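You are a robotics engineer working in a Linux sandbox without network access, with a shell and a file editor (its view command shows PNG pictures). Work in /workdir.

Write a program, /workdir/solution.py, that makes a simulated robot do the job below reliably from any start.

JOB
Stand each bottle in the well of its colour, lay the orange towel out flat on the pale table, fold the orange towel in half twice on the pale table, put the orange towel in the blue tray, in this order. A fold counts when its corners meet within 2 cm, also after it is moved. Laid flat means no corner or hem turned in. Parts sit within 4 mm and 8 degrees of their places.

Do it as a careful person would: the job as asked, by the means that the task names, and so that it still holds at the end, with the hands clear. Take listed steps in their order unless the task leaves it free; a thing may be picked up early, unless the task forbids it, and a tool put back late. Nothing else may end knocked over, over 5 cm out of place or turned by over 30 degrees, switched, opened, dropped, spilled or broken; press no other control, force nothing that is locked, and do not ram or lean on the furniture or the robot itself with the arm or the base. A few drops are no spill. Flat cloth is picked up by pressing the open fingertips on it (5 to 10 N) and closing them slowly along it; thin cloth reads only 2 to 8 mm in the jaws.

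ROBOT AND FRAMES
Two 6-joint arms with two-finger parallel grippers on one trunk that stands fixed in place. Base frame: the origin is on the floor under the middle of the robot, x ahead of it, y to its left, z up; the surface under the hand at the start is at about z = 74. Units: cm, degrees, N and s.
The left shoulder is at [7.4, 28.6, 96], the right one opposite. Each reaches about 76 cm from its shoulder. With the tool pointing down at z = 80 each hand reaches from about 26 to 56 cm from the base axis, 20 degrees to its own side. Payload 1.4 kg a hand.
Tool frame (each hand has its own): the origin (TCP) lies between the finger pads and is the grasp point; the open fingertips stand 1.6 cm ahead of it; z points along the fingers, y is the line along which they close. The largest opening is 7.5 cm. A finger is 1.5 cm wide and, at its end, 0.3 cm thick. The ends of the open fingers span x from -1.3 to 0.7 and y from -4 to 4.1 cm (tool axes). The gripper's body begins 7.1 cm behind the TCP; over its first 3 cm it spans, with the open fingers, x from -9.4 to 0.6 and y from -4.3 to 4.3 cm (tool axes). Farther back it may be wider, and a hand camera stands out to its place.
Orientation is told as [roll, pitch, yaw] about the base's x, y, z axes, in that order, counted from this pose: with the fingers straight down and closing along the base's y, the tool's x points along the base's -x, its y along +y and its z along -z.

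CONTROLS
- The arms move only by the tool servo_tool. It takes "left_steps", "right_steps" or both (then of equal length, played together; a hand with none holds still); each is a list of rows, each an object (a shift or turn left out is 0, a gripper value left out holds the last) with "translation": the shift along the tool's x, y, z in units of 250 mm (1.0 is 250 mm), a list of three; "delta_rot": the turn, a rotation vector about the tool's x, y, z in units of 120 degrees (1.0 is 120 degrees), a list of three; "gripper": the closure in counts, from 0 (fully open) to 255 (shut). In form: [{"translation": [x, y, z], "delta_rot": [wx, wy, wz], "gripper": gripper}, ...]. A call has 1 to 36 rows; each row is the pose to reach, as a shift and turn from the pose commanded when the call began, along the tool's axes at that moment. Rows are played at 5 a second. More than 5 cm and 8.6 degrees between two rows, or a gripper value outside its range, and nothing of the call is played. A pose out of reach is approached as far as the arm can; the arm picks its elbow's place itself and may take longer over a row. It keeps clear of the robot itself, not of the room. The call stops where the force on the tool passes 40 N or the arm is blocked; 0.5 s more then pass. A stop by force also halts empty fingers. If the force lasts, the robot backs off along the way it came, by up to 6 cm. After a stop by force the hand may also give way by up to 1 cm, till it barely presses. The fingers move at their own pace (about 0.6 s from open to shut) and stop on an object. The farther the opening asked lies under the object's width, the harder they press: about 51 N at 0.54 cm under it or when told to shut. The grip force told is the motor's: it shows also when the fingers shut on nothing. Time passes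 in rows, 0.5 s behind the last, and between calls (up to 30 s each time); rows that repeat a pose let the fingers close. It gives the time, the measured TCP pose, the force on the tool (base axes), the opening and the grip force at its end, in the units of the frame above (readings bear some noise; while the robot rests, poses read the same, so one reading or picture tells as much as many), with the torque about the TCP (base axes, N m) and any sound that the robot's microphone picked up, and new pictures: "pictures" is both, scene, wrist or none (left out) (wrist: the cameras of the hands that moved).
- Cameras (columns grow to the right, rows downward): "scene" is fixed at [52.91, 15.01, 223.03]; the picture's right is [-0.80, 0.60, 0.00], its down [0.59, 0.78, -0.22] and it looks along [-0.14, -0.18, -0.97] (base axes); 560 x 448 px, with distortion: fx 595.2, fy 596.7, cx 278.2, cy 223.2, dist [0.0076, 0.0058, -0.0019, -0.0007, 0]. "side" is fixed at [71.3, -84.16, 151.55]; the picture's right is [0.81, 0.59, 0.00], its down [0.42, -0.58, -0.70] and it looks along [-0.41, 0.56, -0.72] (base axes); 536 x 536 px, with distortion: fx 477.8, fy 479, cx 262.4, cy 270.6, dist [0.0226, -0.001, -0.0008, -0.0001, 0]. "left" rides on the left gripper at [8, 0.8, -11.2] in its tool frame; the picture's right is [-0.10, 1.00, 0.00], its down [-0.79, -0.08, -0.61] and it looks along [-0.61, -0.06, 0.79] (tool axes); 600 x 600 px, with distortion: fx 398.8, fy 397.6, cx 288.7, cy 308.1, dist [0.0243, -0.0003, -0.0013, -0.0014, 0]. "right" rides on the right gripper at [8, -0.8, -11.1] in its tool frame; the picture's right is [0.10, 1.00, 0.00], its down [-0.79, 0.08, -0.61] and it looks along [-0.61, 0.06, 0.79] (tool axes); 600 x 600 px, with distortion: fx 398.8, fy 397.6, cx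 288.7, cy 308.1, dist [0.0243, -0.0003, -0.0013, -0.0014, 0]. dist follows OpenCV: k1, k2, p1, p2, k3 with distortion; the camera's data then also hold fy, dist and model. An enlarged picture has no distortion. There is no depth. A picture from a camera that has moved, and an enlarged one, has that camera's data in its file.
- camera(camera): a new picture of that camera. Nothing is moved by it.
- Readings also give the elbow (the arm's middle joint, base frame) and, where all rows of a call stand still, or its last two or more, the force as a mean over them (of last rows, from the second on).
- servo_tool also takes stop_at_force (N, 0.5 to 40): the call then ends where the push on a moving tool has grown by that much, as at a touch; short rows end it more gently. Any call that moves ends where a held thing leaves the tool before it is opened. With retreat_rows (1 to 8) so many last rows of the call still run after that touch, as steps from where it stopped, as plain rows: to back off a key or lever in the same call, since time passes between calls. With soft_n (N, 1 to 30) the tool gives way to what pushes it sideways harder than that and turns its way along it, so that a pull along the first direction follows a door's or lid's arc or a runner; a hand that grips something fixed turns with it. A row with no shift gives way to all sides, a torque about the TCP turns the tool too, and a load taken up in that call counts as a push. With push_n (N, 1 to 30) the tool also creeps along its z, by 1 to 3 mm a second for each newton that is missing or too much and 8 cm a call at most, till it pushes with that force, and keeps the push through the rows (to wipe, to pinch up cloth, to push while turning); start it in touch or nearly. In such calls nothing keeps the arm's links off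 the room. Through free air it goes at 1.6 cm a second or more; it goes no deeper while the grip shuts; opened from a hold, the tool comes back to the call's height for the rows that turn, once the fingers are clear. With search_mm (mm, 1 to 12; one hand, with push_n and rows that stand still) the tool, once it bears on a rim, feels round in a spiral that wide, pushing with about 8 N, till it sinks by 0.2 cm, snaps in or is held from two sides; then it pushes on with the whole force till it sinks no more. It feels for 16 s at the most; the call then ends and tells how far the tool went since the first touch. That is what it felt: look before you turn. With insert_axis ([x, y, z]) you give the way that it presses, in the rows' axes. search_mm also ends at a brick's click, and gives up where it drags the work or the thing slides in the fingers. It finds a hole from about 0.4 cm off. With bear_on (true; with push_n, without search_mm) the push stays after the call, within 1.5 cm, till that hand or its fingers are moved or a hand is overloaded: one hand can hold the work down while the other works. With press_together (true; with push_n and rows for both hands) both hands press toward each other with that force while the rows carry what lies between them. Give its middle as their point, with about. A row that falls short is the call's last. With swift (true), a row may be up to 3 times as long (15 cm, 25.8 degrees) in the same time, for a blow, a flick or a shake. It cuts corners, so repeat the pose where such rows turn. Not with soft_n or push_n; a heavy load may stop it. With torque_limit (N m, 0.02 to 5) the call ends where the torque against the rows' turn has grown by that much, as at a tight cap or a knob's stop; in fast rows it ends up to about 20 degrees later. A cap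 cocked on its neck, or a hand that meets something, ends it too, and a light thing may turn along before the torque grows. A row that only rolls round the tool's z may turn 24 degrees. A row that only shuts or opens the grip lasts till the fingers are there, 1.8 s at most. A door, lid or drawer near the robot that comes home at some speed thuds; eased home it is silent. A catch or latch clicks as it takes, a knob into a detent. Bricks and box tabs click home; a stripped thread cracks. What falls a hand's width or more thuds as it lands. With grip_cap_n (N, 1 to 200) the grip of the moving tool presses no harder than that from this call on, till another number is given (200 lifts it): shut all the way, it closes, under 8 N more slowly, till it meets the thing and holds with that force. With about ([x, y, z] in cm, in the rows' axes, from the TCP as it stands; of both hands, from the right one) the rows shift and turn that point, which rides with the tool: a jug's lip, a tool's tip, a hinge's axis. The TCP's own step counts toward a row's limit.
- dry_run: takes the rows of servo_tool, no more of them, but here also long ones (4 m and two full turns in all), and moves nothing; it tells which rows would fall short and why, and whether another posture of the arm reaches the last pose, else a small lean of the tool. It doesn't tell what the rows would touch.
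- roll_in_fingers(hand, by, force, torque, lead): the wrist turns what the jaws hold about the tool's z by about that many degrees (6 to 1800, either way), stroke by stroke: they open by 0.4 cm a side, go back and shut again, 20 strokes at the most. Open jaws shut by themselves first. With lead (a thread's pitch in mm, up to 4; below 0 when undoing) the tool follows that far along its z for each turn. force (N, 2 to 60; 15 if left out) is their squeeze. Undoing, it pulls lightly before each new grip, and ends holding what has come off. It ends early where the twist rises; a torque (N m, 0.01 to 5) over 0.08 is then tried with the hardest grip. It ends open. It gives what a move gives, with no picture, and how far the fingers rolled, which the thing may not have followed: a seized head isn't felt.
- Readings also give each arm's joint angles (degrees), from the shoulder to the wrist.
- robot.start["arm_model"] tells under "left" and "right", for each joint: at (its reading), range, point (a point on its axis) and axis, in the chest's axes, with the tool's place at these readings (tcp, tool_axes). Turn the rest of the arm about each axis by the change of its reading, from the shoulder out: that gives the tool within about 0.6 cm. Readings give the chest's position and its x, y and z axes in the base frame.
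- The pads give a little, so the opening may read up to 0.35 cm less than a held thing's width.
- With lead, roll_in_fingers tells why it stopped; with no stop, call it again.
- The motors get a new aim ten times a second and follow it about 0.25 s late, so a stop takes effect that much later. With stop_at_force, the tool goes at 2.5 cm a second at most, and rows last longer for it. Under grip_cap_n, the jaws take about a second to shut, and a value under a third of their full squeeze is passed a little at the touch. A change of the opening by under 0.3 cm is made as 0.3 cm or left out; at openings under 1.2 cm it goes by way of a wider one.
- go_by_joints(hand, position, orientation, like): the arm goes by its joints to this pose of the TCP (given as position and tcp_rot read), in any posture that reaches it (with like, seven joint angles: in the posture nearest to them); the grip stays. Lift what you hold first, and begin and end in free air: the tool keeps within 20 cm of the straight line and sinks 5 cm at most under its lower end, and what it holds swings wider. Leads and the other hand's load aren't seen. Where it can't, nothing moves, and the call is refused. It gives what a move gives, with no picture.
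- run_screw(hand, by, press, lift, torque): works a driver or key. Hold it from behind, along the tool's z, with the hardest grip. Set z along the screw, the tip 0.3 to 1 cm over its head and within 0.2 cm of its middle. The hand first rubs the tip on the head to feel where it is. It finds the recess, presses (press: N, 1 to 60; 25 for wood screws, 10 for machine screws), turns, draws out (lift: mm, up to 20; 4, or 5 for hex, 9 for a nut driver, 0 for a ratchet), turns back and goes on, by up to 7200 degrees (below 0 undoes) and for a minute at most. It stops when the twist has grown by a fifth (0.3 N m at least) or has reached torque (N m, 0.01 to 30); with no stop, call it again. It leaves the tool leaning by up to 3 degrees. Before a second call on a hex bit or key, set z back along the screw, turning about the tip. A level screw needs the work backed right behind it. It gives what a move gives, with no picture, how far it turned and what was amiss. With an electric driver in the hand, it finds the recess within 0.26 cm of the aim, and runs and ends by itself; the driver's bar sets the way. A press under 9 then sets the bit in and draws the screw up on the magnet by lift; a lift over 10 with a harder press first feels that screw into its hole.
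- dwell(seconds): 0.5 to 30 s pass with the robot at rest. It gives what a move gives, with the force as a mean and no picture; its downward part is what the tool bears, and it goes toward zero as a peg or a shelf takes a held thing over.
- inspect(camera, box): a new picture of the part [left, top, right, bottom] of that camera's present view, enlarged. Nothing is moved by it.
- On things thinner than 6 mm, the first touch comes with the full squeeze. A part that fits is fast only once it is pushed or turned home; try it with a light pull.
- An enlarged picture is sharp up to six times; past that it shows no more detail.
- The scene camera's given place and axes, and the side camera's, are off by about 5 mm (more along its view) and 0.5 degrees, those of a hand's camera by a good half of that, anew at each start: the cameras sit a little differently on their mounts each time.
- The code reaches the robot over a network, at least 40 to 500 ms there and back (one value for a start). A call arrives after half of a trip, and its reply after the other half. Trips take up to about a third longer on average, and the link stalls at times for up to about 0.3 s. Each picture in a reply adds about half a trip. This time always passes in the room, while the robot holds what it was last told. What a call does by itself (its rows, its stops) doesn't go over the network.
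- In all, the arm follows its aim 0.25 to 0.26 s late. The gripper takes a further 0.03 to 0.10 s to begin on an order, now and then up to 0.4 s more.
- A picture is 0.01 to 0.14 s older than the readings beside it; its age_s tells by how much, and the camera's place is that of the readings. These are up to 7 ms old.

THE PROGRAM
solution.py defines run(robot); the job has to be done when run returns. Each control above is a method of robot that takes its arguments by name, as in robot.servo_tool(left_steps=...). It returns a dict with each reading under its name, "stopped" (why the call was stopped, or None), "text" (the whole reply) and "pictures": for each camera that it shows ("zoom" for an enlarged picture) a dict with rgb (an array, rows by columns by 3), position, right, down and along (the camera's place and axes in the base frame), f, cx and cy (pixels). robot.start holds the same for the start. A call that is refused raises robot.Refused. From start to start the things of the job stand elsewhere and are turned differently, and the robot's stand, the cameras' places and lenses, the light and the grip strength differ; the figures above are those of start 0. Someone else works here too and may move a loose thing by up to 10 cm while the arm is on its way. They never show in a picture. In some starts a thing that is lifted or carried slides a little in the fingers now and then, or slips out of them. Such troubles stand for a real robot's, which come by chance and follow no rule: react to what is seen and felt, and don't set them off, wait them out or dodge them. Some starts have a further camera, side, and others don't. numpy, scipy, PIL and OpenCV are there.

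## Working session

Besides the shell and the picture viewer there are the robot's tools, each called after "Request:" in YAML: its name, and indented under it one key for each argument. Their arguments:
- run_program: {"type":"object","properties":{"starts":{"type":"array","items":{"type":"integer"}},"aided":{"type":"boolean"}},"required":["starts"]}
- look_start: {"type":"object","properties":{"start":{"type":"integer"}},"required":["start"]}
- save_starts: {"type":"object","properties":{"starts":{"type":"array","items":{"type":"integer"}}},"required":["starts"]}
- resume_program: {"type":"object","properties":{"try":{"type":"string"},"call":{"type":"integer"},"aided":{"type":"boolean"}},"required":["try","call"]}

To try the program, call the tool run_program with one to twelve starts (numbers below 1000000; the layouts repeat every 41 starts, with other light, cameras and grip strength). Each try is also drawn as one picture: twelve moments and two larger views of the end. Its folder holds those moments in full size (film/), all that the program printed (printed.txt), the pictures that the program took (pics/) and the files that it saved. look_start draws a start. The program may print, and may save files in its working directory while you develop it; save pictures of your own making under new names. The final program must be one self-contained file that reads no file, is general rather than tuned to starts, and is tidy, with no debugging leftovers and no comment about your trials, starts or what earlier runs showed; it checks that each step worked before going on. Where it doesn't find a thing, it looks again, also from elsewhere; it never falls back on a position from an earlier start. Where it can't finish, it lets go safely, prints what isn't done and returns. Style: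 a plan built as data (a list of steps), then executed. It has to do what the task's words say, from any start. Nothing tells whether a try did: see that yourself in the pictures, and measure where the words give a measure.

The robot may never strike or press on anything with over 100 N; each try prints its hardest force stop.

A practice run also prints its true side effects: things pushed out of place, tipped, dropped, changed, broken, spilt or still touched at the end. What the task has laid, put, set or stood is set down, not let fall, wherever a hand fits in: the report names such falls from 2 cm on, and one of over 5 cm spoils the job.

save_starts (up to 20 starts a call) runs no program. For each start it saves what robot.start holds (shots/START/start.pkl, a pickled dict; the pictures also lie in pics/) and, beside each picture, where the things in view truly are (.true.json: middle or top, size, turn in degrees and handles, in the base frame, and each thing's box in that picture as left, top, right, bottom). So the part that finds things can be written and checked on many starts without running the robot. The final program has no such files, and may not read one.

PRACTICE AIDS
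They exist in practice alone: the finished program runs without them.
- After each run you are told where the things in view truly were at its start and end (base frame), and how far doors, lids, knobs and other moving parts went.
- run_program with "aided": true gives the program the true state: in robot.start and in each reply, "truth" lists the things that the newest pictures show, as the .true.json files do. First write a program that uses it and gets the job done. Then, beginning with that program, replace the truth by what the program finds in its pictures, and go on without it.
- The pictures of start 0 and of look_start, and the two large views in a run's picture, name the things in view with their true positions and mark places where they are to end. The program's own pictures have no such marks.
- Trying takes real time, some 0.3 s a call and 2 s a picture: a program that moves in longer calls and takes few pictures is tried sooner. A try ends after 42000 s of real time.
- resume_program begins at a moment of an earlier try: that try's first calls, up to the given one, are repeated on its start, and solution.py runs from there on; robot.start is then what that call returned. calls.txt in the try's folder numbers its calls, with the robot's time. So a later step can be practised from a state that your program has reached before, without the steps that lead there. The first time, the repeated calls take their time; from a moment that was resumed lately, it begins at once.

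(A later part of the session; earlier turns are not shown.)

View /workdir/viz/a.jpg

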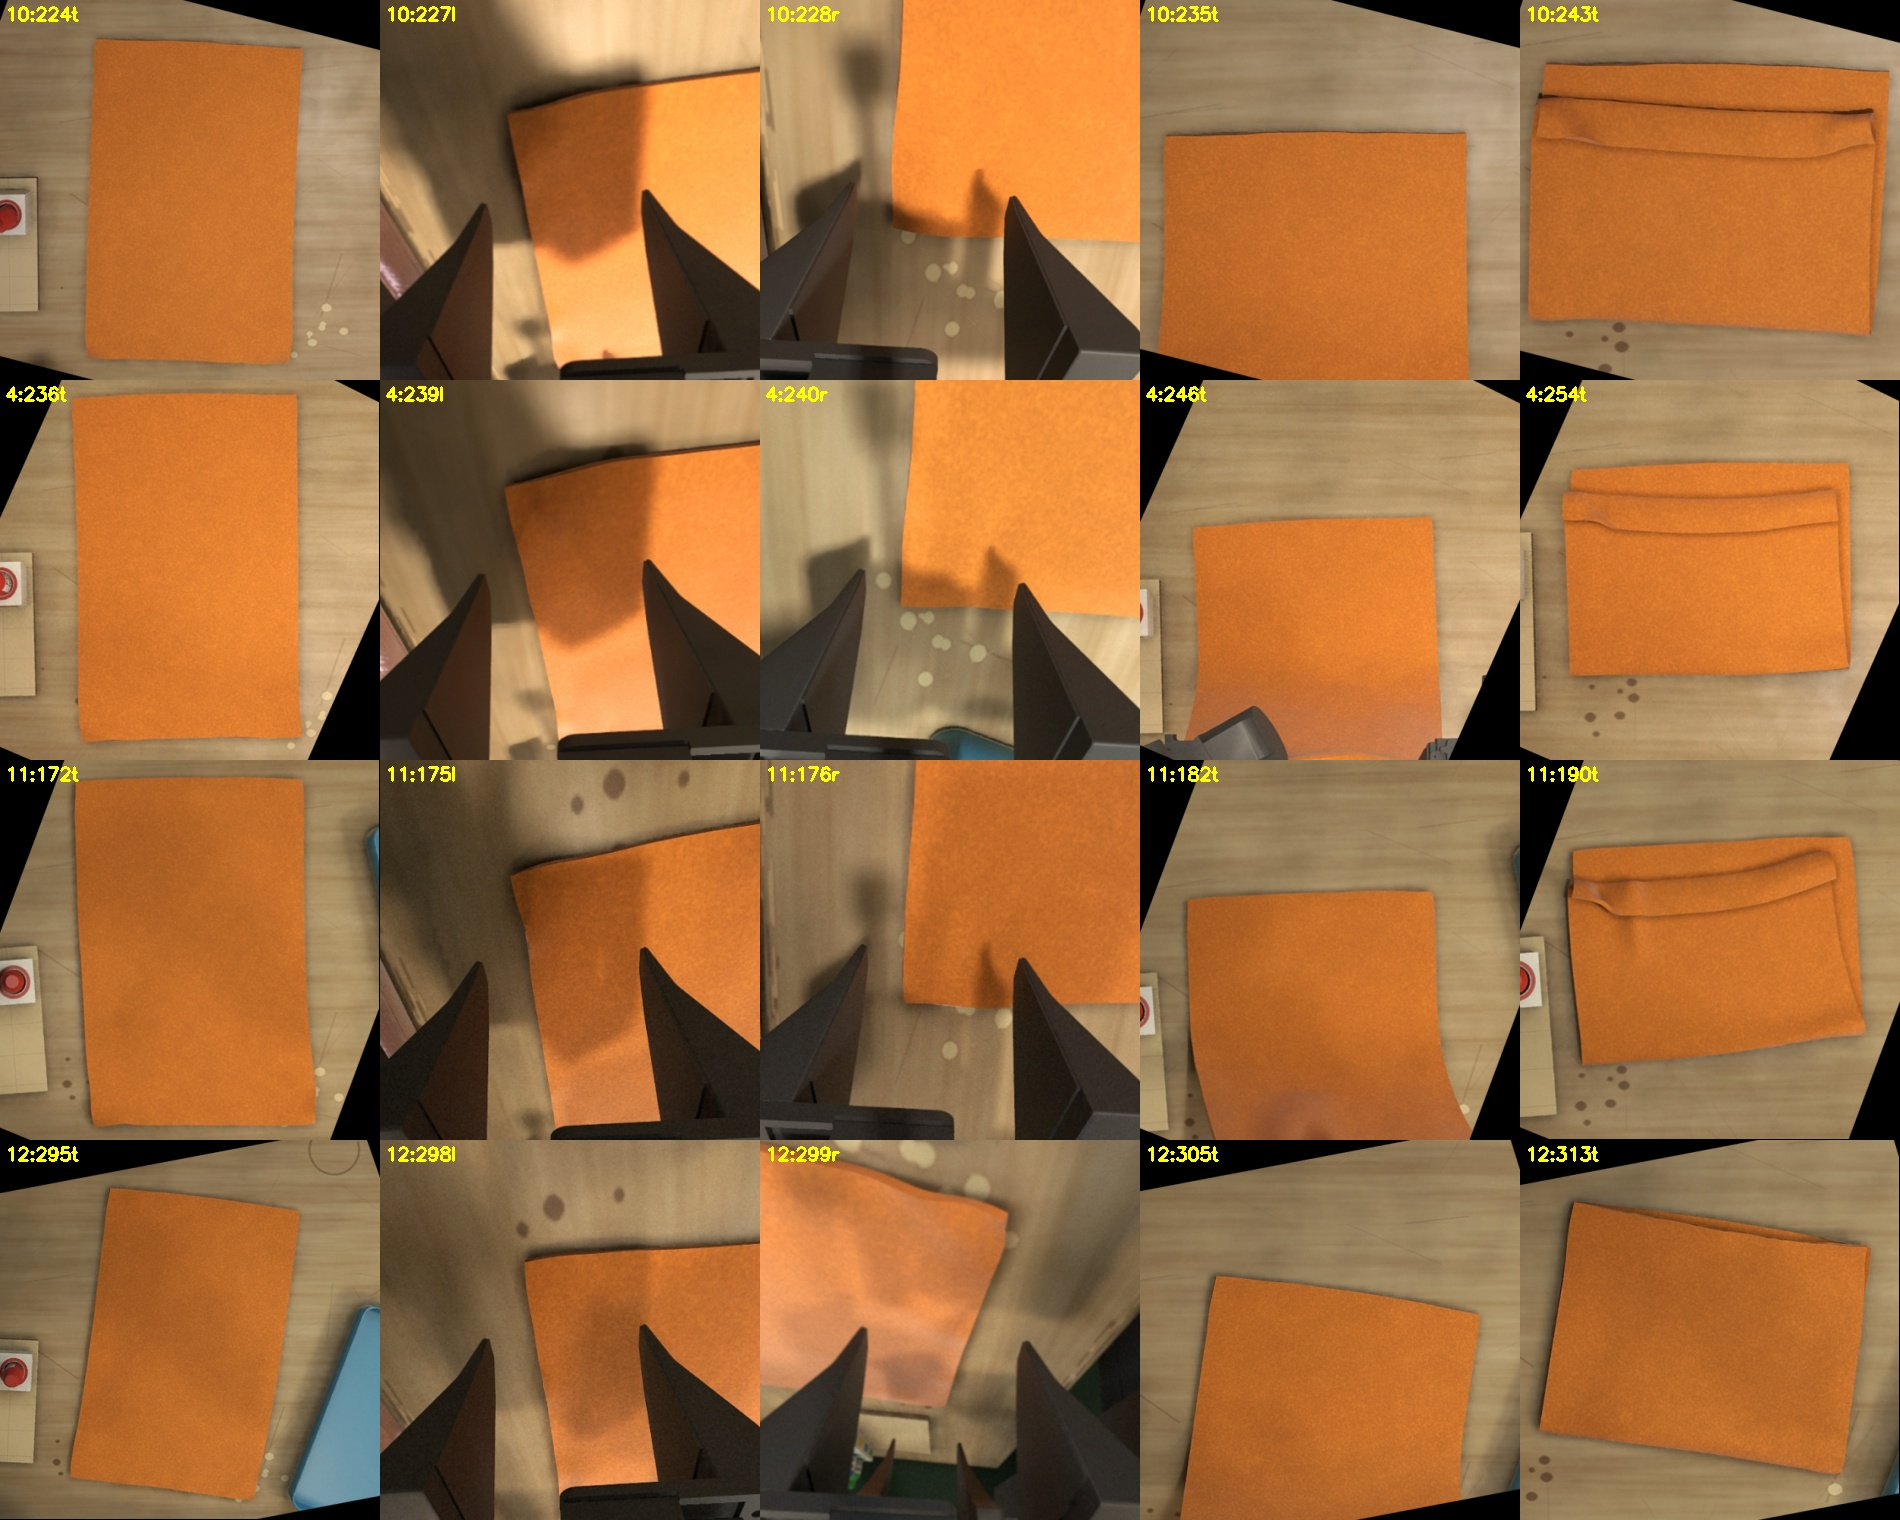

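```bash
cd /workdir && sed -i "s/if '\] layers' in l and 'again' not in step:/if '] layers' in l and 'again' not in step and 'fold' in step:/" dev/f12.py && python3 dev/f12.py 075 | grep -v -E 'turn the' | cut -c1-175; python3 dev/f12.py 072 | grep -v 'turn the'| cut -c1-200
```

```text
075_start1
    [311 579s]  fold the  L [ 1.6 -0.1  1.0] R [ 0.5  2.1  1.6] wid 29.2 27.1 sides [ 29.4  21.8  28.9  22.6] rag 0.51  | layers [0.52 0.42] [[ 5.01 -2.1   0.47] [4.63 3.9  0.
    [338 638s]  fold the  [ 1.3  0.3  0.7] [ 0.1  0.2  1.2] [-0.7 -2.1  3.2]  12 1.3 34 2.5 23 1.2 14 2.2 |0.2 3.1 sides [ 22.0  14.6  22.6  13.9] rag 0.57  | layers [1.01 0.7
    [357 677s]  put the t [ 0.9  0.5  0.6] [ 1.0 -0.1  1.2] [ 1.0 -1.6  1.8]  12 1.1 34 1.5 23 0.6 14 1.9 |1.0 2.1 sides [ 14.0  21.9  14.1  21.6] rag 4.12  | layers 0.85 [ 5.
075_start10
    [243 426s]  fold the  L [-5.6  0.1  2.8] R [-5.7  1.1  2.4] wid 29.7 28.7 sides [ 29.3  22.4  29.2  21.6] rag 0.85  | layers [0.72 0.58] [[ 4.74 -2.48  0.38] [4.92 3.26 0.
    [270 482s]  fold the  [-6.1  0.7  1.2] [-11.3  -8.2   1.1] [-1.0 -0.4  1.5]  12 6.2 34 12.9 23 10.3 14 1.1 |13.9 5.2 sides [ 21.8  13.6  21.6  13.4] rag 1.47  | layers [1.
    [289 520s]  put the t [-6.6  1.2  1.2] [-12.1  -8.1   1.1] [-0.4 -0.3  0.7]  12 6.7 34 14.1 23 10.7 14 0.5 |14.6 6.4 sides [ 12.7  20.6  14.1  21.6] rag 1.22  | layers 0.7
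075_start11
    [190 326s]  fold the  L [-5.1  0.6  3.7] R [-4.3  1.7  1.3] wid 29.1 27.9 sides [ 29.9  20.6  29.1  22.4] rag 0.94  | layers [0.41 0.38] [[ 5.01 -2.13 -0.08] [4.52 4.05 0.
    [217 386s]  fold the  [-7.0  1.9  0.9] [-6.8  0.4  2.0] [-0.6 -1.6  1.5]  12 7.2 34 6.5 23 1.5 14 1.7 |6.8 7.2 sides [ 22.4  13.5  22.4  13.6] rag 1.75  | layers [0.7 0.78
    [236 423s]  put the t [-7.2  2.3  0.6] [-6.9  0.9  1.9] [ 0.4 -0.9  1.8]  12 7.5 34 7.6 23 1.4 14 1.0 |7.0 8.2 sides [ 12.3  22.6  13.3  21.8] rag 3.41  | layers 1.01 [ 5.
075_start12
    [313 619s]  fold the  L [-0.0  0.1  1.2] R [ 0.3  0.9  1.9] wid 29.5 28.7 sides [ 29.5  22.1  29.1  22.3] rag 0.55  | layers [0.4 0.43] [[ 4.73 -2.2   0.34] [4.46 3.34 0.4
    [340 678s]  fold the  [ 0.1  0.1  0.6] [-1.4  0.7  2.3] [-1.9 -1.1  2.3]  12 0.1 34 1.8 23 1.6 14 2.2 |1.5 2.3 sides [ 22.5  14.4  22.2  14.1] rag 1.01  | layers [0.5 0.65
    [360 720s]  put the t [-0.0 -0.2  0.6] [-1.5  1.2  2.1] [-1.0 -0.9  2.1]  12 0.2 34 2.1 23 2.1 14 1.4 |1.9 1.2 sides [ 15.7  21.8  13.3  21.6] rag 1.34  | layers 1.33 [ 5.
    [369 737s]  put the t [-0.0 -0.2  0.6] [-1.5  1.1  2.1] [-1.1 -0.9  2.1]  12 0.2 34 2.1 23 2.0 14 1.5 |1.8 1.3 sides [ 16.0  22.2  13.2  21.8] rag 1.35 
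075_start13
    [276 461s]  fold the  L [-0.4 -0.4  1.8] R [ 0.9  2.5  0.7] wid 29.6 26.7 sides [ 29.6  21.5  29.1  22.3] rag 1.02  | layers [0.3 0.48] [[ 4.89 -2.1   0.73] [4.92 3.59 0.6
    [303 518s]  fold the  [-0.3 -0.1  0.6] [ 0.5  1.2  1.2] [-0.9  0.7  1.9]  12 0.3 34 1.5 23 1.5 14 1.2 |1.3 1.0 sides [ 22.3  14.4  22.7  14.3] rag 0.46  | layers [0.63 0.6
    [322 554s]  put the t [-1.3  0.1  0.6] [-0.2  1.1  1.0] [-0.6  0.9  1.7]  12 1.3 34 0.4 23 1.5 14 1.1 |1.1 1.1 sides [ 12.9  21.4  14.6  22.0] rag 1.06  | layers 1.14 [ 5.
075_start2
075_start3
    [252 470s]  fold the  L [ 1.1  0.3  1.6] R [-0.0  1.7  0.8] wid 29.2 27.9 sides [ 29.4  21.9  29.3  22.6] rag 0.47  | layers [0.46 0.8] [[ 4.78 -3.81  0.48] [4.72 2.6  0.0
    [280 529s]  fold the  [ 1.0  0.4  0.7] [ 0.9  1.7  1.4] [ 0.5 -0.6  2.0]  12 1.0 34 2.3 23 1.3 14 0.7 |1.9 1.1 sides [ 22.1  15.8  22.4  13.7] rag 0.7  | layers [0.87 0.71
    [299 567s]  put the t [ 13.9   2.9   0.2] [ 14.0   4.1   0.3] [ 14.0   1.5   1.5]  12 14.2 34 2.7 23 1.2 14 14.1 |14.6 1.5 sides [ 10.0  21.6  12.8  22.2] rag 3.71  | laye
075_start4
    [254 406s]  fold the  L [-5.5  0.8  1.9] R [-6.4  1.1  1.7] wid 29.4 29.1 sides [ 29.4  21.6  29.3  21.6] rag 1.05  | layers [0.75 0.42] [[ 4.94 -2.43  0.58] [4.63 3.39 0.
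    [281 464s]  fold the  [-5.8  1.2  1.1] [ -8.8 -10.9   2.4] [-0.8 -0.8  1.7]  12 5.9 34 12.9 23 12.5 14 1.1 |14.0 5.4 sides [ 21.9  13.1  21.6  13.9] rag 1.42  | layers [0.
    [298 500s]  put the t [-7.1  1.3  1.3] [ -8.7 -11.9   2.1] [-0.4 -1.6  0.8]  12 7.2 34 13.2 23 13.3 14 1.7 |14.7 7.3 sides [ 13.0  21.6  13.8  21.8] rag 1.62  | layers 0.9
075_start5
    [318 609s]  fold the  L [-0.1 -0.4  1.8] R [-0.8 -0.1  1.5] wid 29.2 28.9 sides [ 29.6  22.5  29.1  22.1] rag 0.86  | layers [0.4 0.56] [[ 4.76 -2.48  0.94] [5.1  3.42 0.3
    [345 670s]  fold the  [-0.1 -0.4  0.5] [-1.5  0.3  2.0] [-0.8 -2.3  1.5]  12 0.4 34 2.6 23 1.6 14 2.4 |1.6 2.0 sides [ 22.2  14.4  22.1  14.3] rag 1.03  | layers [0.48 0.8
    [364 711s]  put the t [ 0.0  0.1  0.6] [-0.8  1.0  1.6] [ 1.3 -2.5  2.2]  12 0.1 34 4.1 23 1.2 14 2.8 |1.3 2.9 sides [ 15.0  20.0  14.1  22.1] rag 1.87  | layers 1.0 [ 5.2
    [373 728s]  put the t [ 0.1  0.1  0.6] [-0.7  1.0  1.6] [ 1.3 -2.6  2.0]  12 0.1 34 4.1 23 1.2 14 2.9 |1.2 3.0 sides [ 15.3  20.9  13.5  22.1] rag 1.96 
075_start6
    [294 471s]  fold the  L [-5.8 -0.3  1.6] R [-3.0  2.0  4.4] wid 29.4 27.2 sides [ 30.1  21.0  29.2  22.1] rag 0.53  | layers [0.7 0.56] [[ 5.09 -3.3   0.69] [4.31 3.12 0.5
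    [321 524s]  fold the  [ 0.1  6.5  1.0] [ 2.8  5.9  0.7] [-0.8  1.1  1.4]  12 6.5 34 6.0 23 2.8 14 1.3 |6.6 5.4 sides [ 22.3  13.6  20.9  13.8] rag 2.76  | layers [0.86 0.7
    [480 908s]  fold the  L [-5.5  0.9  1.4] R [-6.7  0.6  1.5] wid 28.9 29.2 sides [ 29.9  22.6  28.7  22.0] rag 1.0  | layers [0.42 0.42] [[ 4.74 -2.94  0.58] [4.91 3.44 0.6
    [507 962s]  fold the  [-5.8  1.5  0.8] [-11.3  -6.7   0.7] [-0.1 -1.9  1.3]  12 6.0 34 12.2 23 9.8 14 1.9 |13.1 6.7 sides [ 22.7  13.7  22.0  14.1] rag 1.37  | layers [1.1
    [526 998s]  put the t [-5.9  1.6  0.6] [-11.7  -7.5   1.7] [ 0.5 -2.1  0.9]  12 6.1 34 13.3 23 10.8 14 2.2 |13.9 7.4 sides [ 12.9  21.6  12.5  21.7] rag 2.41  | layers 0.8
    [535 1015s] put the t [-5.9  1.6  0.6] [-11.6  -7.4   1.7] [ 0.5 -2.1  0.9]  12 6.1 34 13.2 23 10.7 14 2.2 |13.8 7.4 sides [ 13.0  21.8  12.8  22.0] rag 2.41 
075_start7
    [379 737s]  fold the  L [ 0.4  1.0  1.8] R [-1.6  1.6  0.9] wid 29.4 28.9 sides [ 29.2  20.6  30.4  20.5] rag 1.04  | layers [0.64 0.38] [[ 4.7  -2.45  0.25] [4.99 3.36 0.
075_start9
    [274 528s]  fold the  L [ 0.3 -0.6  1.3] R [ 0.2  0.3  1.8] wid 29.5 28.6 sides [ 29.5  22.5  28.9  22.6] rag 0.48  | layers [0.44 0.73] [[ 4.69 -2.41  0.88] [4.47 3.66 0.
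    [301 588s]  fold the  [ 0.2 -0.3  0.5] [-0.0  0.4  1.6] [-0.4 -1.6  2.2]  12 0.4 34 2.0 23 0.7 14 1.6 |0.4 1.4 sides [ 22.6  15.1  22.5  13.4] rag 0.81  | layers [0.73 0.7
    [317 624s]  put the t [ 0.2 -0.6  0.6] [ 0.2  0.2  1.1] [ 0.5 -2.2  2.1]  12 0.6 34 2.4 23 0.8 14 2.3 |0.2 1.7 sides [ 15.2  21.9  13.9  22.4] rag 0.87  | layers 1.34 [ 5.
072_start1  {'bite': 2.0, 'high': 12, 'aside': -0.5, 'pinch1': (4.6, 6.7, 3.0)}
072_start10  {'bite': 2.0, 'high': 12, 'aside': -0.5, 'pinch1': (3.6, 5.8, 3.0)}
    [387 764s]  fold the  L [ 0.0  1.6  2.4] R [ 1.3  2.2  0.7] wid 29.2 28.6 sides [ 29.6  20.9  30.8  22.4] rag 1.62  | layers [0.55 0.32] [[ 3.19 -2.33  0.26] [3.02 4.01 0.28]] | far edge [56.58 -9
    [415 825s]  fold the  [ 0.3  1.9  1.0] [ 1.6  1.2  1.2] [-0.5  0.8  2.7]  12 1.9 34 2.1 23 1.5 14 0.9 |2.0 1.4 sides [ 21.6  14.7  23.1  13.9] rag 1.15  | layers [0.78 0.7] [[ 4.52 -2.99  0.66] [4
    [431 858s]  put the t [-0.1  3.7  0.5] [ 1.4  3.0  0.8] [-0.9  1.4  2.6]  12 3.7 34 2.8 23 1.7 14 1.7 |3.3 2.4 sides [ 14.1  20.4  15.9  22.5] rag 1.44 
072_start11  {'bite': 2.0, 'high': 12, 'aside': -0.5, 'pinch1': (4.6, 6.7, 3.0)}
    [240 444s]  fold the  L [ 0.1  1.8  1.7] R [ 1.6  2.3  1.4] wid 29.2 28.8 sides [ 29.8  20.6  30.9  21.9] rag 1.8  | layers [0.41 0.41] [[ 4.04 -2.35 -0.05] [4.29 4.22 0.41]] | far edge [ 56.7  -1
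    [268 499s]  fold the  [ 0.3  1.8  0.4] [ 0.1  2.4  0.9] [-1.4  1.6  1.8]  12 1.8 34 1.7 23 0.6 14 2.1 |2.4 1.7 sides [ 22.1  15.4  21.9  13.6] rag 1.05  | layers [0.75 0.67] [[ 4.02 -3.28  0.53] [
    [286 535s]  put the t [-0.7  3.7  0.1] [-0.4  4.2  0.6] [-1.3  2.9  1.5]  12 3.7 34 1.6 23 0.6 14 3.2 |4.2 0.9 sides [ 14.6  20.9  16.2  21.9] rag 0.91 
072_start12  {'bite': 2.0, 'high': 12, 'aside': -0.5, 'pinch1': (3.6, 5.8, 3.0)}
072_start13  {'bite': 2.0, 'high': 12, 'aside': -0.5, 'pinch1': (3.6, 5.8, 3.0)}
    [426 795s]  fold the  L [-0.7  1.3  1.2] R [ 1.6  1.6  1.0] wid 29.0 28.8 sides [ 29.4  22.8  28.7  21.3] rag 1.53  | layers [0.39 0.42] [[ 3.19 -3.26  0.84] [2.83 3.42 0.48]] | far edge [ 57.54 -
    [453 852s]  fold the  [-0.9  1.2 -0.1] [-0.9  1.6  0.8] [-2.1  0.6  1.8]  12 1.5 34 1.5 23 0.4 14 2.2 |1.9 1.3 sides [ 22.0  15.3  21.3  14.1] rag 1.01  | layers [0.93 0.78] [[ 4.39 -2.53  0.91] [
    [471 884s]  put the t [-0.7  1.2  0.1] [-0.4  1.6  1.0] [-0.6 -1.3  1.9]  12 1.4 34 2.8 23 0.4 14 1.4 |1.6 2.5 sides [ 13.6  20.9  15.2  22.1] rag 0.79 
072_start2  {'bite': 2.0, 'high': 12, 'aside': -0.5, 'pinch1': (4.6, 6.7, 3.0)}
072_start3  {'bite': 2.0, 'high': 12, 'aside': -0.5, 'pinch1': (4.6, 6.7, 3.0)}
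    [470 941s]  fold the  L [-0.2  1.1  2.3] R [ 1.1  2.5  0.8] wid 29.7 28.3 sides [ 29.6  21.3  30.5  21.9] rag 1.11  | layers [0.42 0.59] [[ 4.49 -3.43  0.49] [3.91 3.05 0.18]] | far edge [ 57.4  -
    [497 1000s] fold the  [ 0.2  1.2  0.9] [ 0.4  0.2  1.2] [ 0.1 -0.3  2.8]  12 1.2 34 0.6 23 1.0 14 0.3 |0.4 1.5 sides [ 22.2  14.9  22.2  13.1] rag 0.86  | layers [0.88 0.61] [[ 4.66 -4.1   0.96] [
    [513 1033s] put the t [-0.5  2.7  0.9] [-0.3  0.1  1.1] [-0.6 -1.8  2.7]  12 2.7 34 1.9 23 2.6 14 1.9 |0.4 4.5 sides [ 13.8  21.1  16.6  21.5] rag 1.1 
072_start4  {'bite': 2.0, 'high': 12, 'aside': -0.5, 'pinch1': (4.6, 6.7, 3.0)}
072_start5  {'bite': 2.0, 'high': 12, 'aside': -0.5, 'pinch1': (4.6, 6.7, 3.0)}
072_start6  {'bite': 2.0, 'high': 12, 'aside': -0.5, 'pinch1': (3.6, 5.8, 3.0)}
    [240 406s]  fold the  L [-0.2  1.6  1.4] R [ 1.3  2.5  1.0] wid 29.5 28.6 sides [ 30.0  21.4  31.1  21.6] rag 1.35  | layers [0.36 0.4] [[ 3.15 -2.11  0.53] [3.53 3.73 0.8 ]] | far edge [57.76 -6.
    [268 461s]  fold the  [-0.1  2.1  0.3] [-0.1  0.1  1.4] [-1.7  0.1  2.2]  12 2.1 34 1.6 23 2.0 14 1.7 |0.1 2.5 sides [ 22.6  15.8  22.4  13.9] rag 0.48  | layers [0.72 0.58] [[ 4.16 -2.66  0.8 ] [
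    [284 491s]  put the t [-1.2  3.6  0.0] [-0.1  0.3  1.3] [-0.9  0.1  2.3]  12 3.8 34 0.8 23 3.5 14 0.9 |0.3 3.5 sides [ 13.3  20.9  17.6  21.4] rag 1.16 
    [294 508s]  make room [-1.2  3.6  0.0] [-0.1  0.3  1.3] [-0.8  0.2  2.3]  12 3.8 34 0.7 23 3.5 14 0.9 |0.3 3.4 sides [ 13.3  21.3  18.1  21.7] rag 1.24 
072_start7  {'bite': 2.0, 'high': 12, 'aside': -0.5, 'pinch1': (3.6, 5.8, 3.0)}
072_start9  {'bite': 2.0, 'high': 12, 'aside': -0.5, 'pinch1': (3.6, 5.8, 3.0)}
```

```bash
cd /workdir && python3 dev/s2.py 6 320 075_start1:338:357 075_start12:340:360 075_start13:303:322 075_start3:280:299 075_start5:345:364 075_start9:301:317
```

```text
18
```

View /workdir/viz/a.jpg

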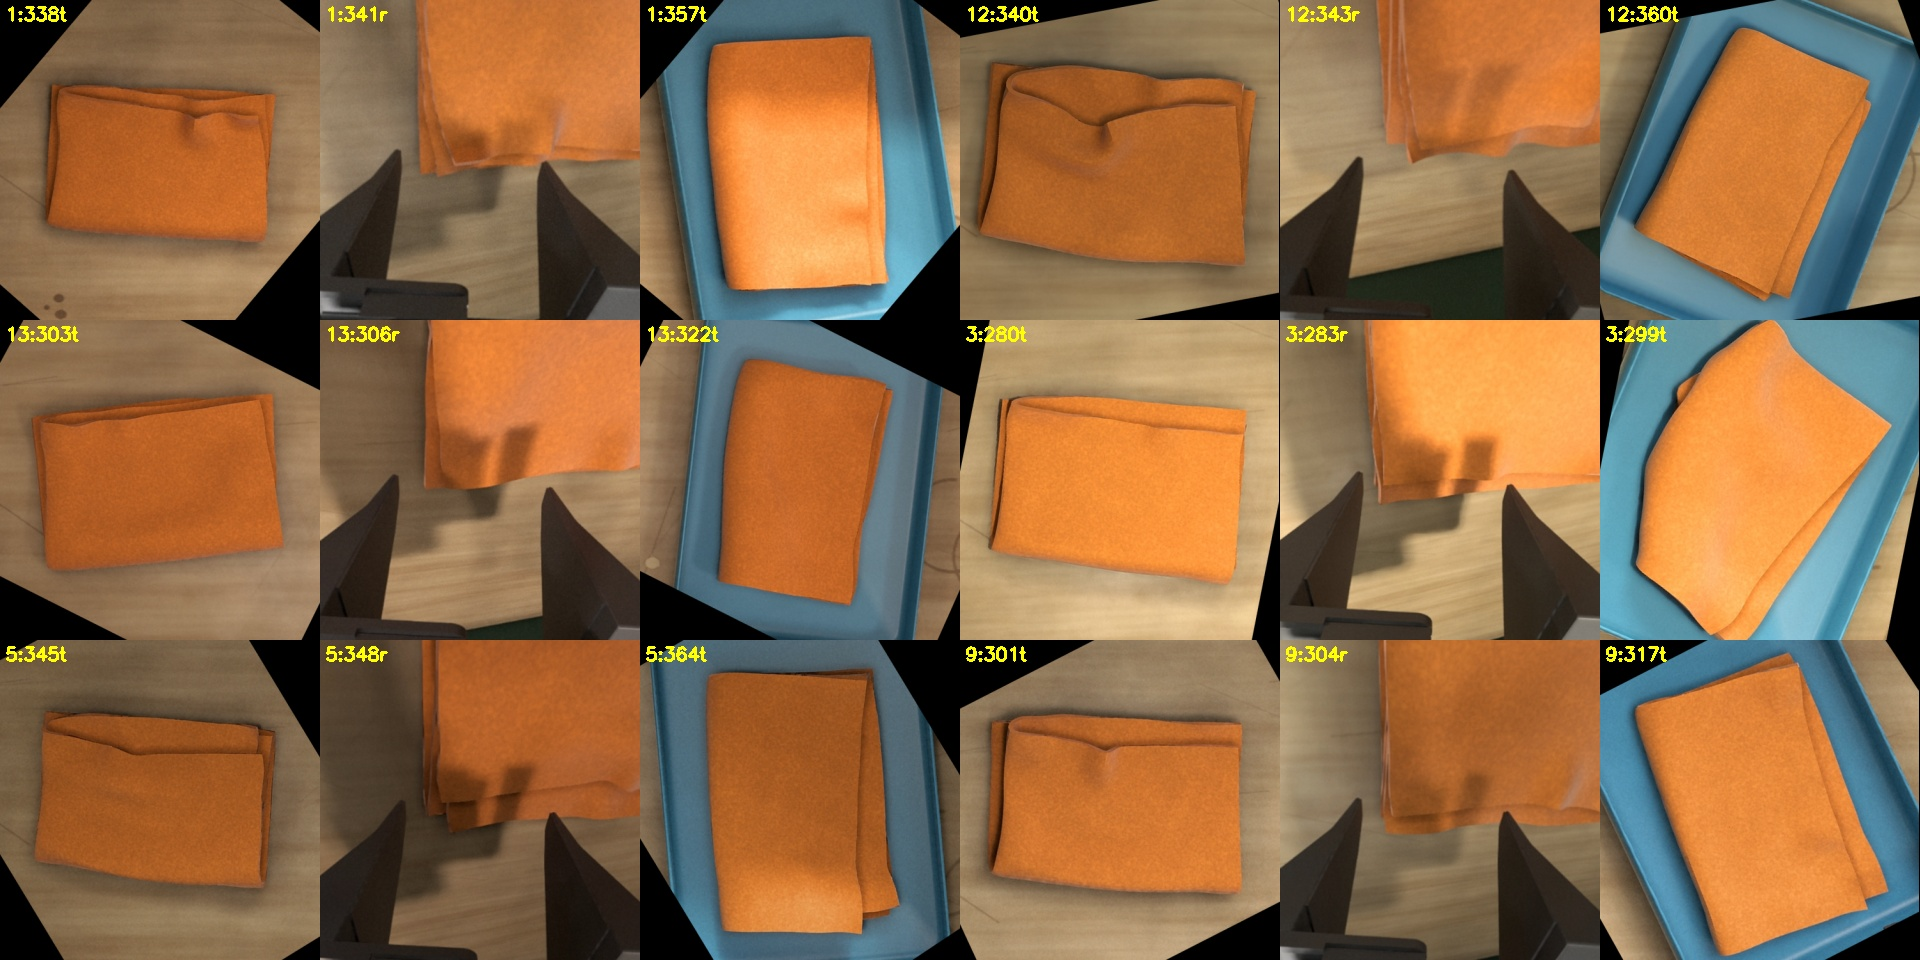

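```bash
cd /workdir && grep -n -B14 -A12 'TROUBLE stopped in row 18' runs/075_start6/log.txt | cut -c1-250; echo; grep -n -B14 -A12 'TROUBLE stopped in row 7' runs/075_start9/log.txt | cut -c1-250; for s in 7 13; do grep -B7 'TROUBLE stopped' runs/075_start$s/log.txt | cut -c1-200; done
```

```text
142-[112 152s]    mv r tip [ 22.58 -49.95  97.89] err [-0.11 -0.07 -0.13] 0.34 F [-0.1 -0.6 -0.2] w 3.9 {'grip_cap_n': 200}  
143-[113 153s]    mv l tip [28.77  8.97 88.21] err [-0.08  0.14  0.19] 0.57 F [-0.4  0.7 -0.9] w 3.92   
144-[114 156s]    mv l tip [19.02  7.61 98.13] err [0.05 0.14 0.1 ] 0.63 F [ 1.  -0.8 -2.1] w 3.92   
145-[115 156s] holder fit 1112 1144 0.1 [-0.08 -0.06  0.   -0.   -0.04  0.08]
146-[115 156s] bottle blue [np.float64(1.68), np.float64(0.24), np.float64(0.06)] [22.11  8.01 75.45] [0.12 0.99 0.  ]
147-[115 156s] STEP stand each bottle in its well 7
148-[115 156s] STAND blue 1.21 left [ 0.81  0.   -0.59] 5.0 [35. 12. 74.] True
149-[116 162s]    mv l tip [22.5  12.13 89.39] err [-0.08  0.14  0.24] 0.36 F [ 3.6 -0.1  0. ] w 5.02   
150-[117 162s] before grip blue 0.04 [ 0.2  -0.06  0.  ]
151-[118 164s]    mv l tip [22.62 12.14 74.75] err [-0.08  0.21 -0.  ] 0.33 F [-0.5 -0.7  1.4] w 5.02   
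152-[119 166s]    mv l tip [22.55 11.99 74.8 ] err [-0.14  0.05  0.05] 0.54 F [0.2 0.3 0.2] w 2.8 {'grip_cap_n': 40}  
153-[120 168s]    mv l tip [22.49 11.96 89.1 ] err [-0.21  0.01 -0.04] 0.59 F [ 0.2  0.3 -2.3] w 2.8   
154-[121 172s]    mv l tip [35.52 12.31 89.8 ] err [-0.08 -0.05  0.17] 0.5 F [ 1.3 -2.2  0.3] w 0.0  stopped in row 18 (left hand): the held thing left the tool; the commanded pose is now the measured one ['heard: thud']
155-[122 177s]    mv l tip [22.62 11.89 89.03] err [-0.06 -0.07 -0.09] 0.22 F [ 1.6 -0.1  0.4] w 0.0   ['heard: thud']
156:[122 177s] TROUBLE stopped in row 18 (left hand): the held thing left the tool; the commanded pose is now the measured one 
157-[123 178s]    mv l tip [22.56 11.91 89.08] err [-0.11 -0.04 -0.04] 0.23 F [ 0.7 -0.2 -1.4] w 3.9 {'grip_cap_n': 200}  
158-[123 178s]    mv r tip [ 22.55 -49.84  97.88] err [-0.13  0.03 -0.14] 0.4 F [ 0.1 -1.6  0.5] w 3.9 {'grip_cap_n': 200}  
159-[124 182s]    mv l tip [18.87  7.41 98.1 ] err [-0.12 -0.08  0.07] 0.36 F [ 0.6 -1.9  0.5] w 3.9   
160-[126 182s] holder fit 1465 1510 0.11 [-0.05 -0.03  0.01  0.01 -0.03  0.1 ]
161-[126 182s] STEP stand each bottle in its well 8
162-[126 182s] TROUBLE the blue bottle is not in sight 
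163-[127 185s]    mv l tip [18.86  7.39 98.1 ] err [-0.12 -0.11  0.07] 0.28 F [-0.4 -0.3 -0.4] w 3.9 {'grip_cap_n': 200}  
164-[127 185s]    mv r tip [ 22.47 -49.9   97.88] err [-0.19 -0.04 -0.13] 0.25 F [ 1.4 -0.6  0.4] w 3.9 {'grip_cap_n': 200}  
165-[129 185s] holder fit 1475 1511 0.11 [-0.05 -0.04  0.01  0.   -0.04  0.11]
166-[129 185s] STEP stand each bottle in its well 9
167-[129 185s] TROUBLE the blue bottle is not in sight 
168-[130 188s]    mv l tip [18.88  7.43 98.1 ] err [-0.1  -0.09  0.08] 0.28 F [ 0.3 -2.1  0.5] w 3.9 {'grip_cap_n': 200}  

123-[100 147s] lowered -0.1 [-0.68  0.05 -0.05]
124-[101 148s]    mv l tip [49.98 23.08 74.59] err [-0.03 -0.07  0.31] 0.3 F [ 2.3 -1.3  4.1] w 2.75   
125-[102 150s]    mv l tip [49.97 23.09 74.45] err [-0.04 -0.06  0.17] 0.3 F [-0.4  0.   0.5] w 3.94 {'grip_cap_n': 200}  
126-[103 151s]    mv l tip [49.94 23.1  78.57] err [-0.06 -0.05 -0.21] 0.37 F [ 0.2 -0.1 -1.5] w 3.94   
127-[104 152s]    mv l tip [49.87 23.07 87.83] err [-0.13 -0.09 -0.17] 0.39 F [ 1.6  0.  -1.1] w 3.94   
128-[104 152s] STAND red 0.4 left [ 0.74 -0.   -0.67] 5.0 [50. 36. 74.] True
129-[105 156s]    mv l tip [49.92 23.83 89.29] err [-0.07  0.03 -0.09] 0.32 F [-2.9  0.1  0.1] w 5.04   
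130-[106 158s]    mv l tip [50.05 23.72 78.62] err [ 0.05 -0.07  0.2 ] 0.26 F [ 0.  -0.2  2.1] w 5.04   
131-[107 158s] before grip red 0.11 [-0.28 -0.15  0.  ]
132-[108 160s]    mv l tip [49.87 23.54 75.04] err [ 0.02 -0.09  0.12] 0.22 F [ 0.7 -0.1  1.2] w 5.04   
133-[109 162s]    mv l tip [49.87 23.56 74.97] err [ 0.03 -0.07  0.05] 0.17 F [0.  0.7 0.9] w 2.75 {'grip_cap_n': 40}  
134-[110 164s]    mv l tip [49.92 23.56 89.23] err [ 0.08 -0.08 -0.15] 0.33 F [ 0.  -0.5 -2.3] w 2.75   
135-[111 167s]    mv l tip [50.   30.72 89.  ] err [ 0.33 -5.08  0.41] 40.82 F [-1.9 -0.3 -0.3] w 0.0  stopped in row 7 (left hand): the held thing left the tool; the commanded pose is now the measured one ['heard: thud, thud']
136-[112 169s]    mv l tip [49.92 23.71 89.37] err [ 0.08  0.07 -0.  ] 0.14 F [-3.7 -0.4 -0.9] w 0.0   
137:[112 169s] TROUBLE stopped in row 7 (left hand): the held thing left the tool; the commanded pose is now the measured one 
138-[113 171s]    mv l tip [49.81 23.64 89.27] err [-0.02  0.   -0.1 ] 0.16 F [1.5 0.7 0.2] w 3.89 {'grip_cap_n': 200}  
139-[113 171s]    mv r tip [ 22.74 -49.94  98.02] err [ 0.03 -0.03 -0.01] 0.17 F [0.8 0.1 0.6] w 3.89 {'grip_cap_n': 200}  
140-[114 174s]    mv l tip [19.06  7.41 97.99] err [ 0.06 -0.08 -0.04] 0.09 F [ 1.  -1.5  0.6] w 3.89   
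141-[116 174s] holder fit 1453 1511 0.12 [-0.02 -0.    0.    0.    0.04 -0.35]
142-[116 174s] bottle red [np.float64(1.97), np.float64(0.25), np.float64(0.03)] [46.67 40.61 75.45] [ 0.51 -0.86  0.  ]
143-[116 174s] STEP stand each bottle in its well 6
144-[116 174s] PART red
145-[116 174s] TROUBLE the red bottle lies where no hand can take it 
146-[117 178s]    mv l tip [18.99  7.4  97.97] err [-0.01 -0.09 -0.06] 0.12 F [ 0.9  0.5 -0.4] w 3.89 {'grip_cap_n': 200}  
147-[117 178s]    mv r tip [ 22.74 -49.94  98.02] err [ 0.03 -0.03 -0.01] 0.17 F [ 0.7 -0.6 -0.9] w 3.89 {'grip_cap_n': 200}  
148-[118 178s] holder fit 1272 1315 0.12 [-0.04 -0.01  0.    0.    0.04 -0.28]
149-[118 178s] bottle red [np.float64(1.91), np.float64(0.24), np.float64(0.02)] [46.67 40.61 75.45] [ 0.51 -0.86  0.  ]
[45 65s] STEP stand each bottle in its well 2
[45 65s] INSERT red 1.17 left [ 0.  0. -1.] 5.0
[46 68s]    mv l tip [33.44 27.65 89.24] err [0.25 0.04 0.33] 0.32 F [0.8 0.5 0.4] w 5.0   
[47 68s] before grip red 0.1 [-0.03 -0.    0.  ]
[48 70s]    mv l tip [33.3  27.56 78.88] err [ 0.14 -0.05  0.37] 0.32 F [ 0.  -0.3  0.5] w 5.0   
[49 72s]    mv l tip [33.31 27.58 78.89] err [ 0.14 -0.03  0.38] 0.43 F [0.3 0.7 0.6] w 2.75 {'grip_cap_n': 40}  
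[50 74s]    mv l tip [33.18 27.5  89.12] err [ 0.02 -0.1   0.21] 0.44 F [-0.3  0.5  0.3] w 0.92  stopped in row 3 (left hand): the held thing left the tool; the commanded pose is now the measured one 
[50 74s] TROUBLE stopped in row 3 (left hand): the held thing left the tool; the commanded pose is now the measured one 
--
[84 128s] STAND yellow 0.57 left [ 0.74 -0.   -0.67] 5.0 [38.  12.  74.9] True
[85 132s]    mv l tip [28.9   2.83 89.28] err [-0.01  0.02 -0.09] 0.56 F [ 1.5 -0.3 -0.7] w 5.02   
[86 133s]    mv l tip [28.78  3.02 78.49] err [-0.13  0.21  0.08] 0.5 F [-0.9 -0.2  1.4] w 5.02   
[87 133s] before grip yellow 0.06 [0.32 0.46 0.  ]
[88 135s]    mv l tip [29.16  3.4  74.96] err [-0.07  0.12  0.05] 0.42 F [-0.3 -0.2  1.1] w 5.02   
[89 137s]    mv l tip [29.17  3.35 74.88] err [-0.07  0.08 -0.04] 0.24 F [ 0.5 -0.2  0.4] w 2.74 {'grip_cap_n': 40}  
[90 139s]    mv l tip [29.3   3.07 89.33] err [ 0.09 -0.2  -0.05] 0.16 F [ 3.  -0.6  0.5] w 0.0  stopped in row 4 (left hand): the held thing left the tool; the commanded pose is now the measured one 
[90 139s] TROUBLE stopped in row 4 (left hand): the held thing left the tool; the commanded pose is now the measured one 
--
[155 254s] STEP stand each bottle in its well 7
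[155 254s] STAND blue 3.43 left [ 1. -0. -0.] 5.0 [26.   11.   75.45] False
[156 259s]    mv l tip [25.78 33.96 88.82] err [-0.03 -0.11 -0.08] 0.38 F [0.9 0.1 0.3] w 5.0   
[157 259s] before grip blue 0.13 [-0.46  0.98  0.  ]
[158 261s]    mv l tip [25.25 34.91 75.59] err [-0.1  -0.05  0.04] 0.19 F [ 0.4 -1.4  0.8] w 5.0   
[159 264s]    mv l tip [25.34 34.92 75.59] err [-0.03 -0.05  0.04] 0.1 F [ 0.2 -0.3  6.5] w 2.52 {'grip_cap_n': 40}  
[160 265s]    mv l tip [25.26 35.02 81.77] err [-0.09  0.05 -7.18] 0.2 F [-1.8 -0.6  0.3] w 0.0  stopped in row 3 (left hand): the held thing left the tool; the commanded pose is now the measured one 
[160 265s] TROUBLE stopped in row 3 (left hand): the held thing left the tool; the commanded pose is now the measured one 
--
[193 324s]    mv l tip [32.15 15.34 88.96] err [-0.04  0.03 -0.07] 0.58 F [-0.4  0.  -0.7] w 5.05   
[194 324s] before grip blue 0.07 [0.26 0.2  0.  ]
[195 326s]    mv l tip [32.5  15.5  78.69] err [ 0.03 -0.01  0.1 ] 0.36 F [-0.2  0.4  0.6] w 5.05   
[196 328s]    mv l tip [32.46 15.45 78.67] err [-0.02 -0.05  0.08] 0.23 F [-0.4 -0.3  0.5] w 2.74 {'grip_cap_n': 40}  
[197 330s]    mv l tip [32.41 15.7  88.9 ] err [-0.06  0.18 -0.13] 0.16 F [ 0.3  0.3 -2.3] w 2.78   
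[198 331s]    mv l tip [33.17 16.26 89.04] err [-11.9  -22.33   0.02] 27.15 F [-1.6  0.6 -0.8] w 0.0  stopped in row 1 (left hand): the held thing left the tool; the commanded pose is now the measured
[199 333s]    mv l tip [32.53 15.53 89.03] err [ 0.05  0.03 -0.01] 0.17 F [ 0.  -0.3 -0.9] w 0.0   
[199 333s] TROUBLE stopped in row 1 (left hand): the held thing left the tool; the commanded pose is now the measured one 
--
[219 364s] STAND yellow 2.53 right [ 0.74 -0.   -0.67] 5.0 [23.  3. 74.] True
[220 370s]    mv r tip [38.33  5.39 89.18] err [-0.16  0.08 -0.19] 0.48 F [ 2.2  2.  -0.2] w 5.0   
[221 371s]    mv r tip [38.32  5.38 78.12] err [-0.19  0.06 -0.3 ] 0.32 F [-1.4  0.4  0.8] w 5.0   
[222 371s] before grip yellow 0.07 [0.2  0.46 0.  ]
[223 373s]    mv r tip [38.44  5.81 74.74] err [-0.21  0.03 -0.19] 0.34 F [-0.5 -2.1  4.7] w 5.02   
[224 375s]    mv r tip [38.45  5.89 74.75] err [-0.2   0.1  -0.19] 0.56 F [-0.4 -1.1  4.8] w 2.74 {'grip_cap_n': 40}  
[225 377s]    mv r tip [38.43  5.79 88.98] err [-0.21  0.01 -0.4 ] 0.56 F [-0.4 -0.6 -0.8] w 0.18  stopped in row 4 (right hand): the held thing left the tool; the commanded pose is now the measured o
[225 377s] TROUBLE stopped in row 4 (right hand): the held thing left the tool; the commanded pose is now the measured one 
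[99 131s]    mv l tip [22.51 -3.35 87.89] err [ 0.02  0.01 -0.12] 0.37 F [ 0.1  0.2 -1.5] w 3.93   
[99 131s] INSERT purple 2.01 left [ 0.  0. -1.] 5.0
[100 135s]    mv l tip [22.97 -3.11 88.84] err [-0.07 -0.03 -0.06] 0.36 F [ 2.6 -2.2  0.3] w 5.01   
[101 135s] before grip purple 0.04 [-0.15 -0.49  0.  ]
[102 137s]    mv l tip [22.84 -3.63 77.64] err [-0.06 -0.05  0.04] 0.23 F [0.4 0.  0.2] w 5.01   
[103 139s]    mv l tip [22.89 -3.6  77.63] err [-0.01 -0.03  0.03] 0.23 F [-0.3  0.1 -0.1] w 2.73 {'grip_cap_n': 40}  
[104 141s]    mv l tip [23.1  -3.61 88.88] err [ 0.2  -0.04 -0.02] 0.25 F [-0.9  2.1 -0.5] w 0.0  stopped in row 4 (left hand): the held thing left the tool; the commanded pose is now the measured one
[104 141s] TROUBLE stopped in row 4 (left hand): the held thing left the tool; the commanded pose is now the measured one 
```

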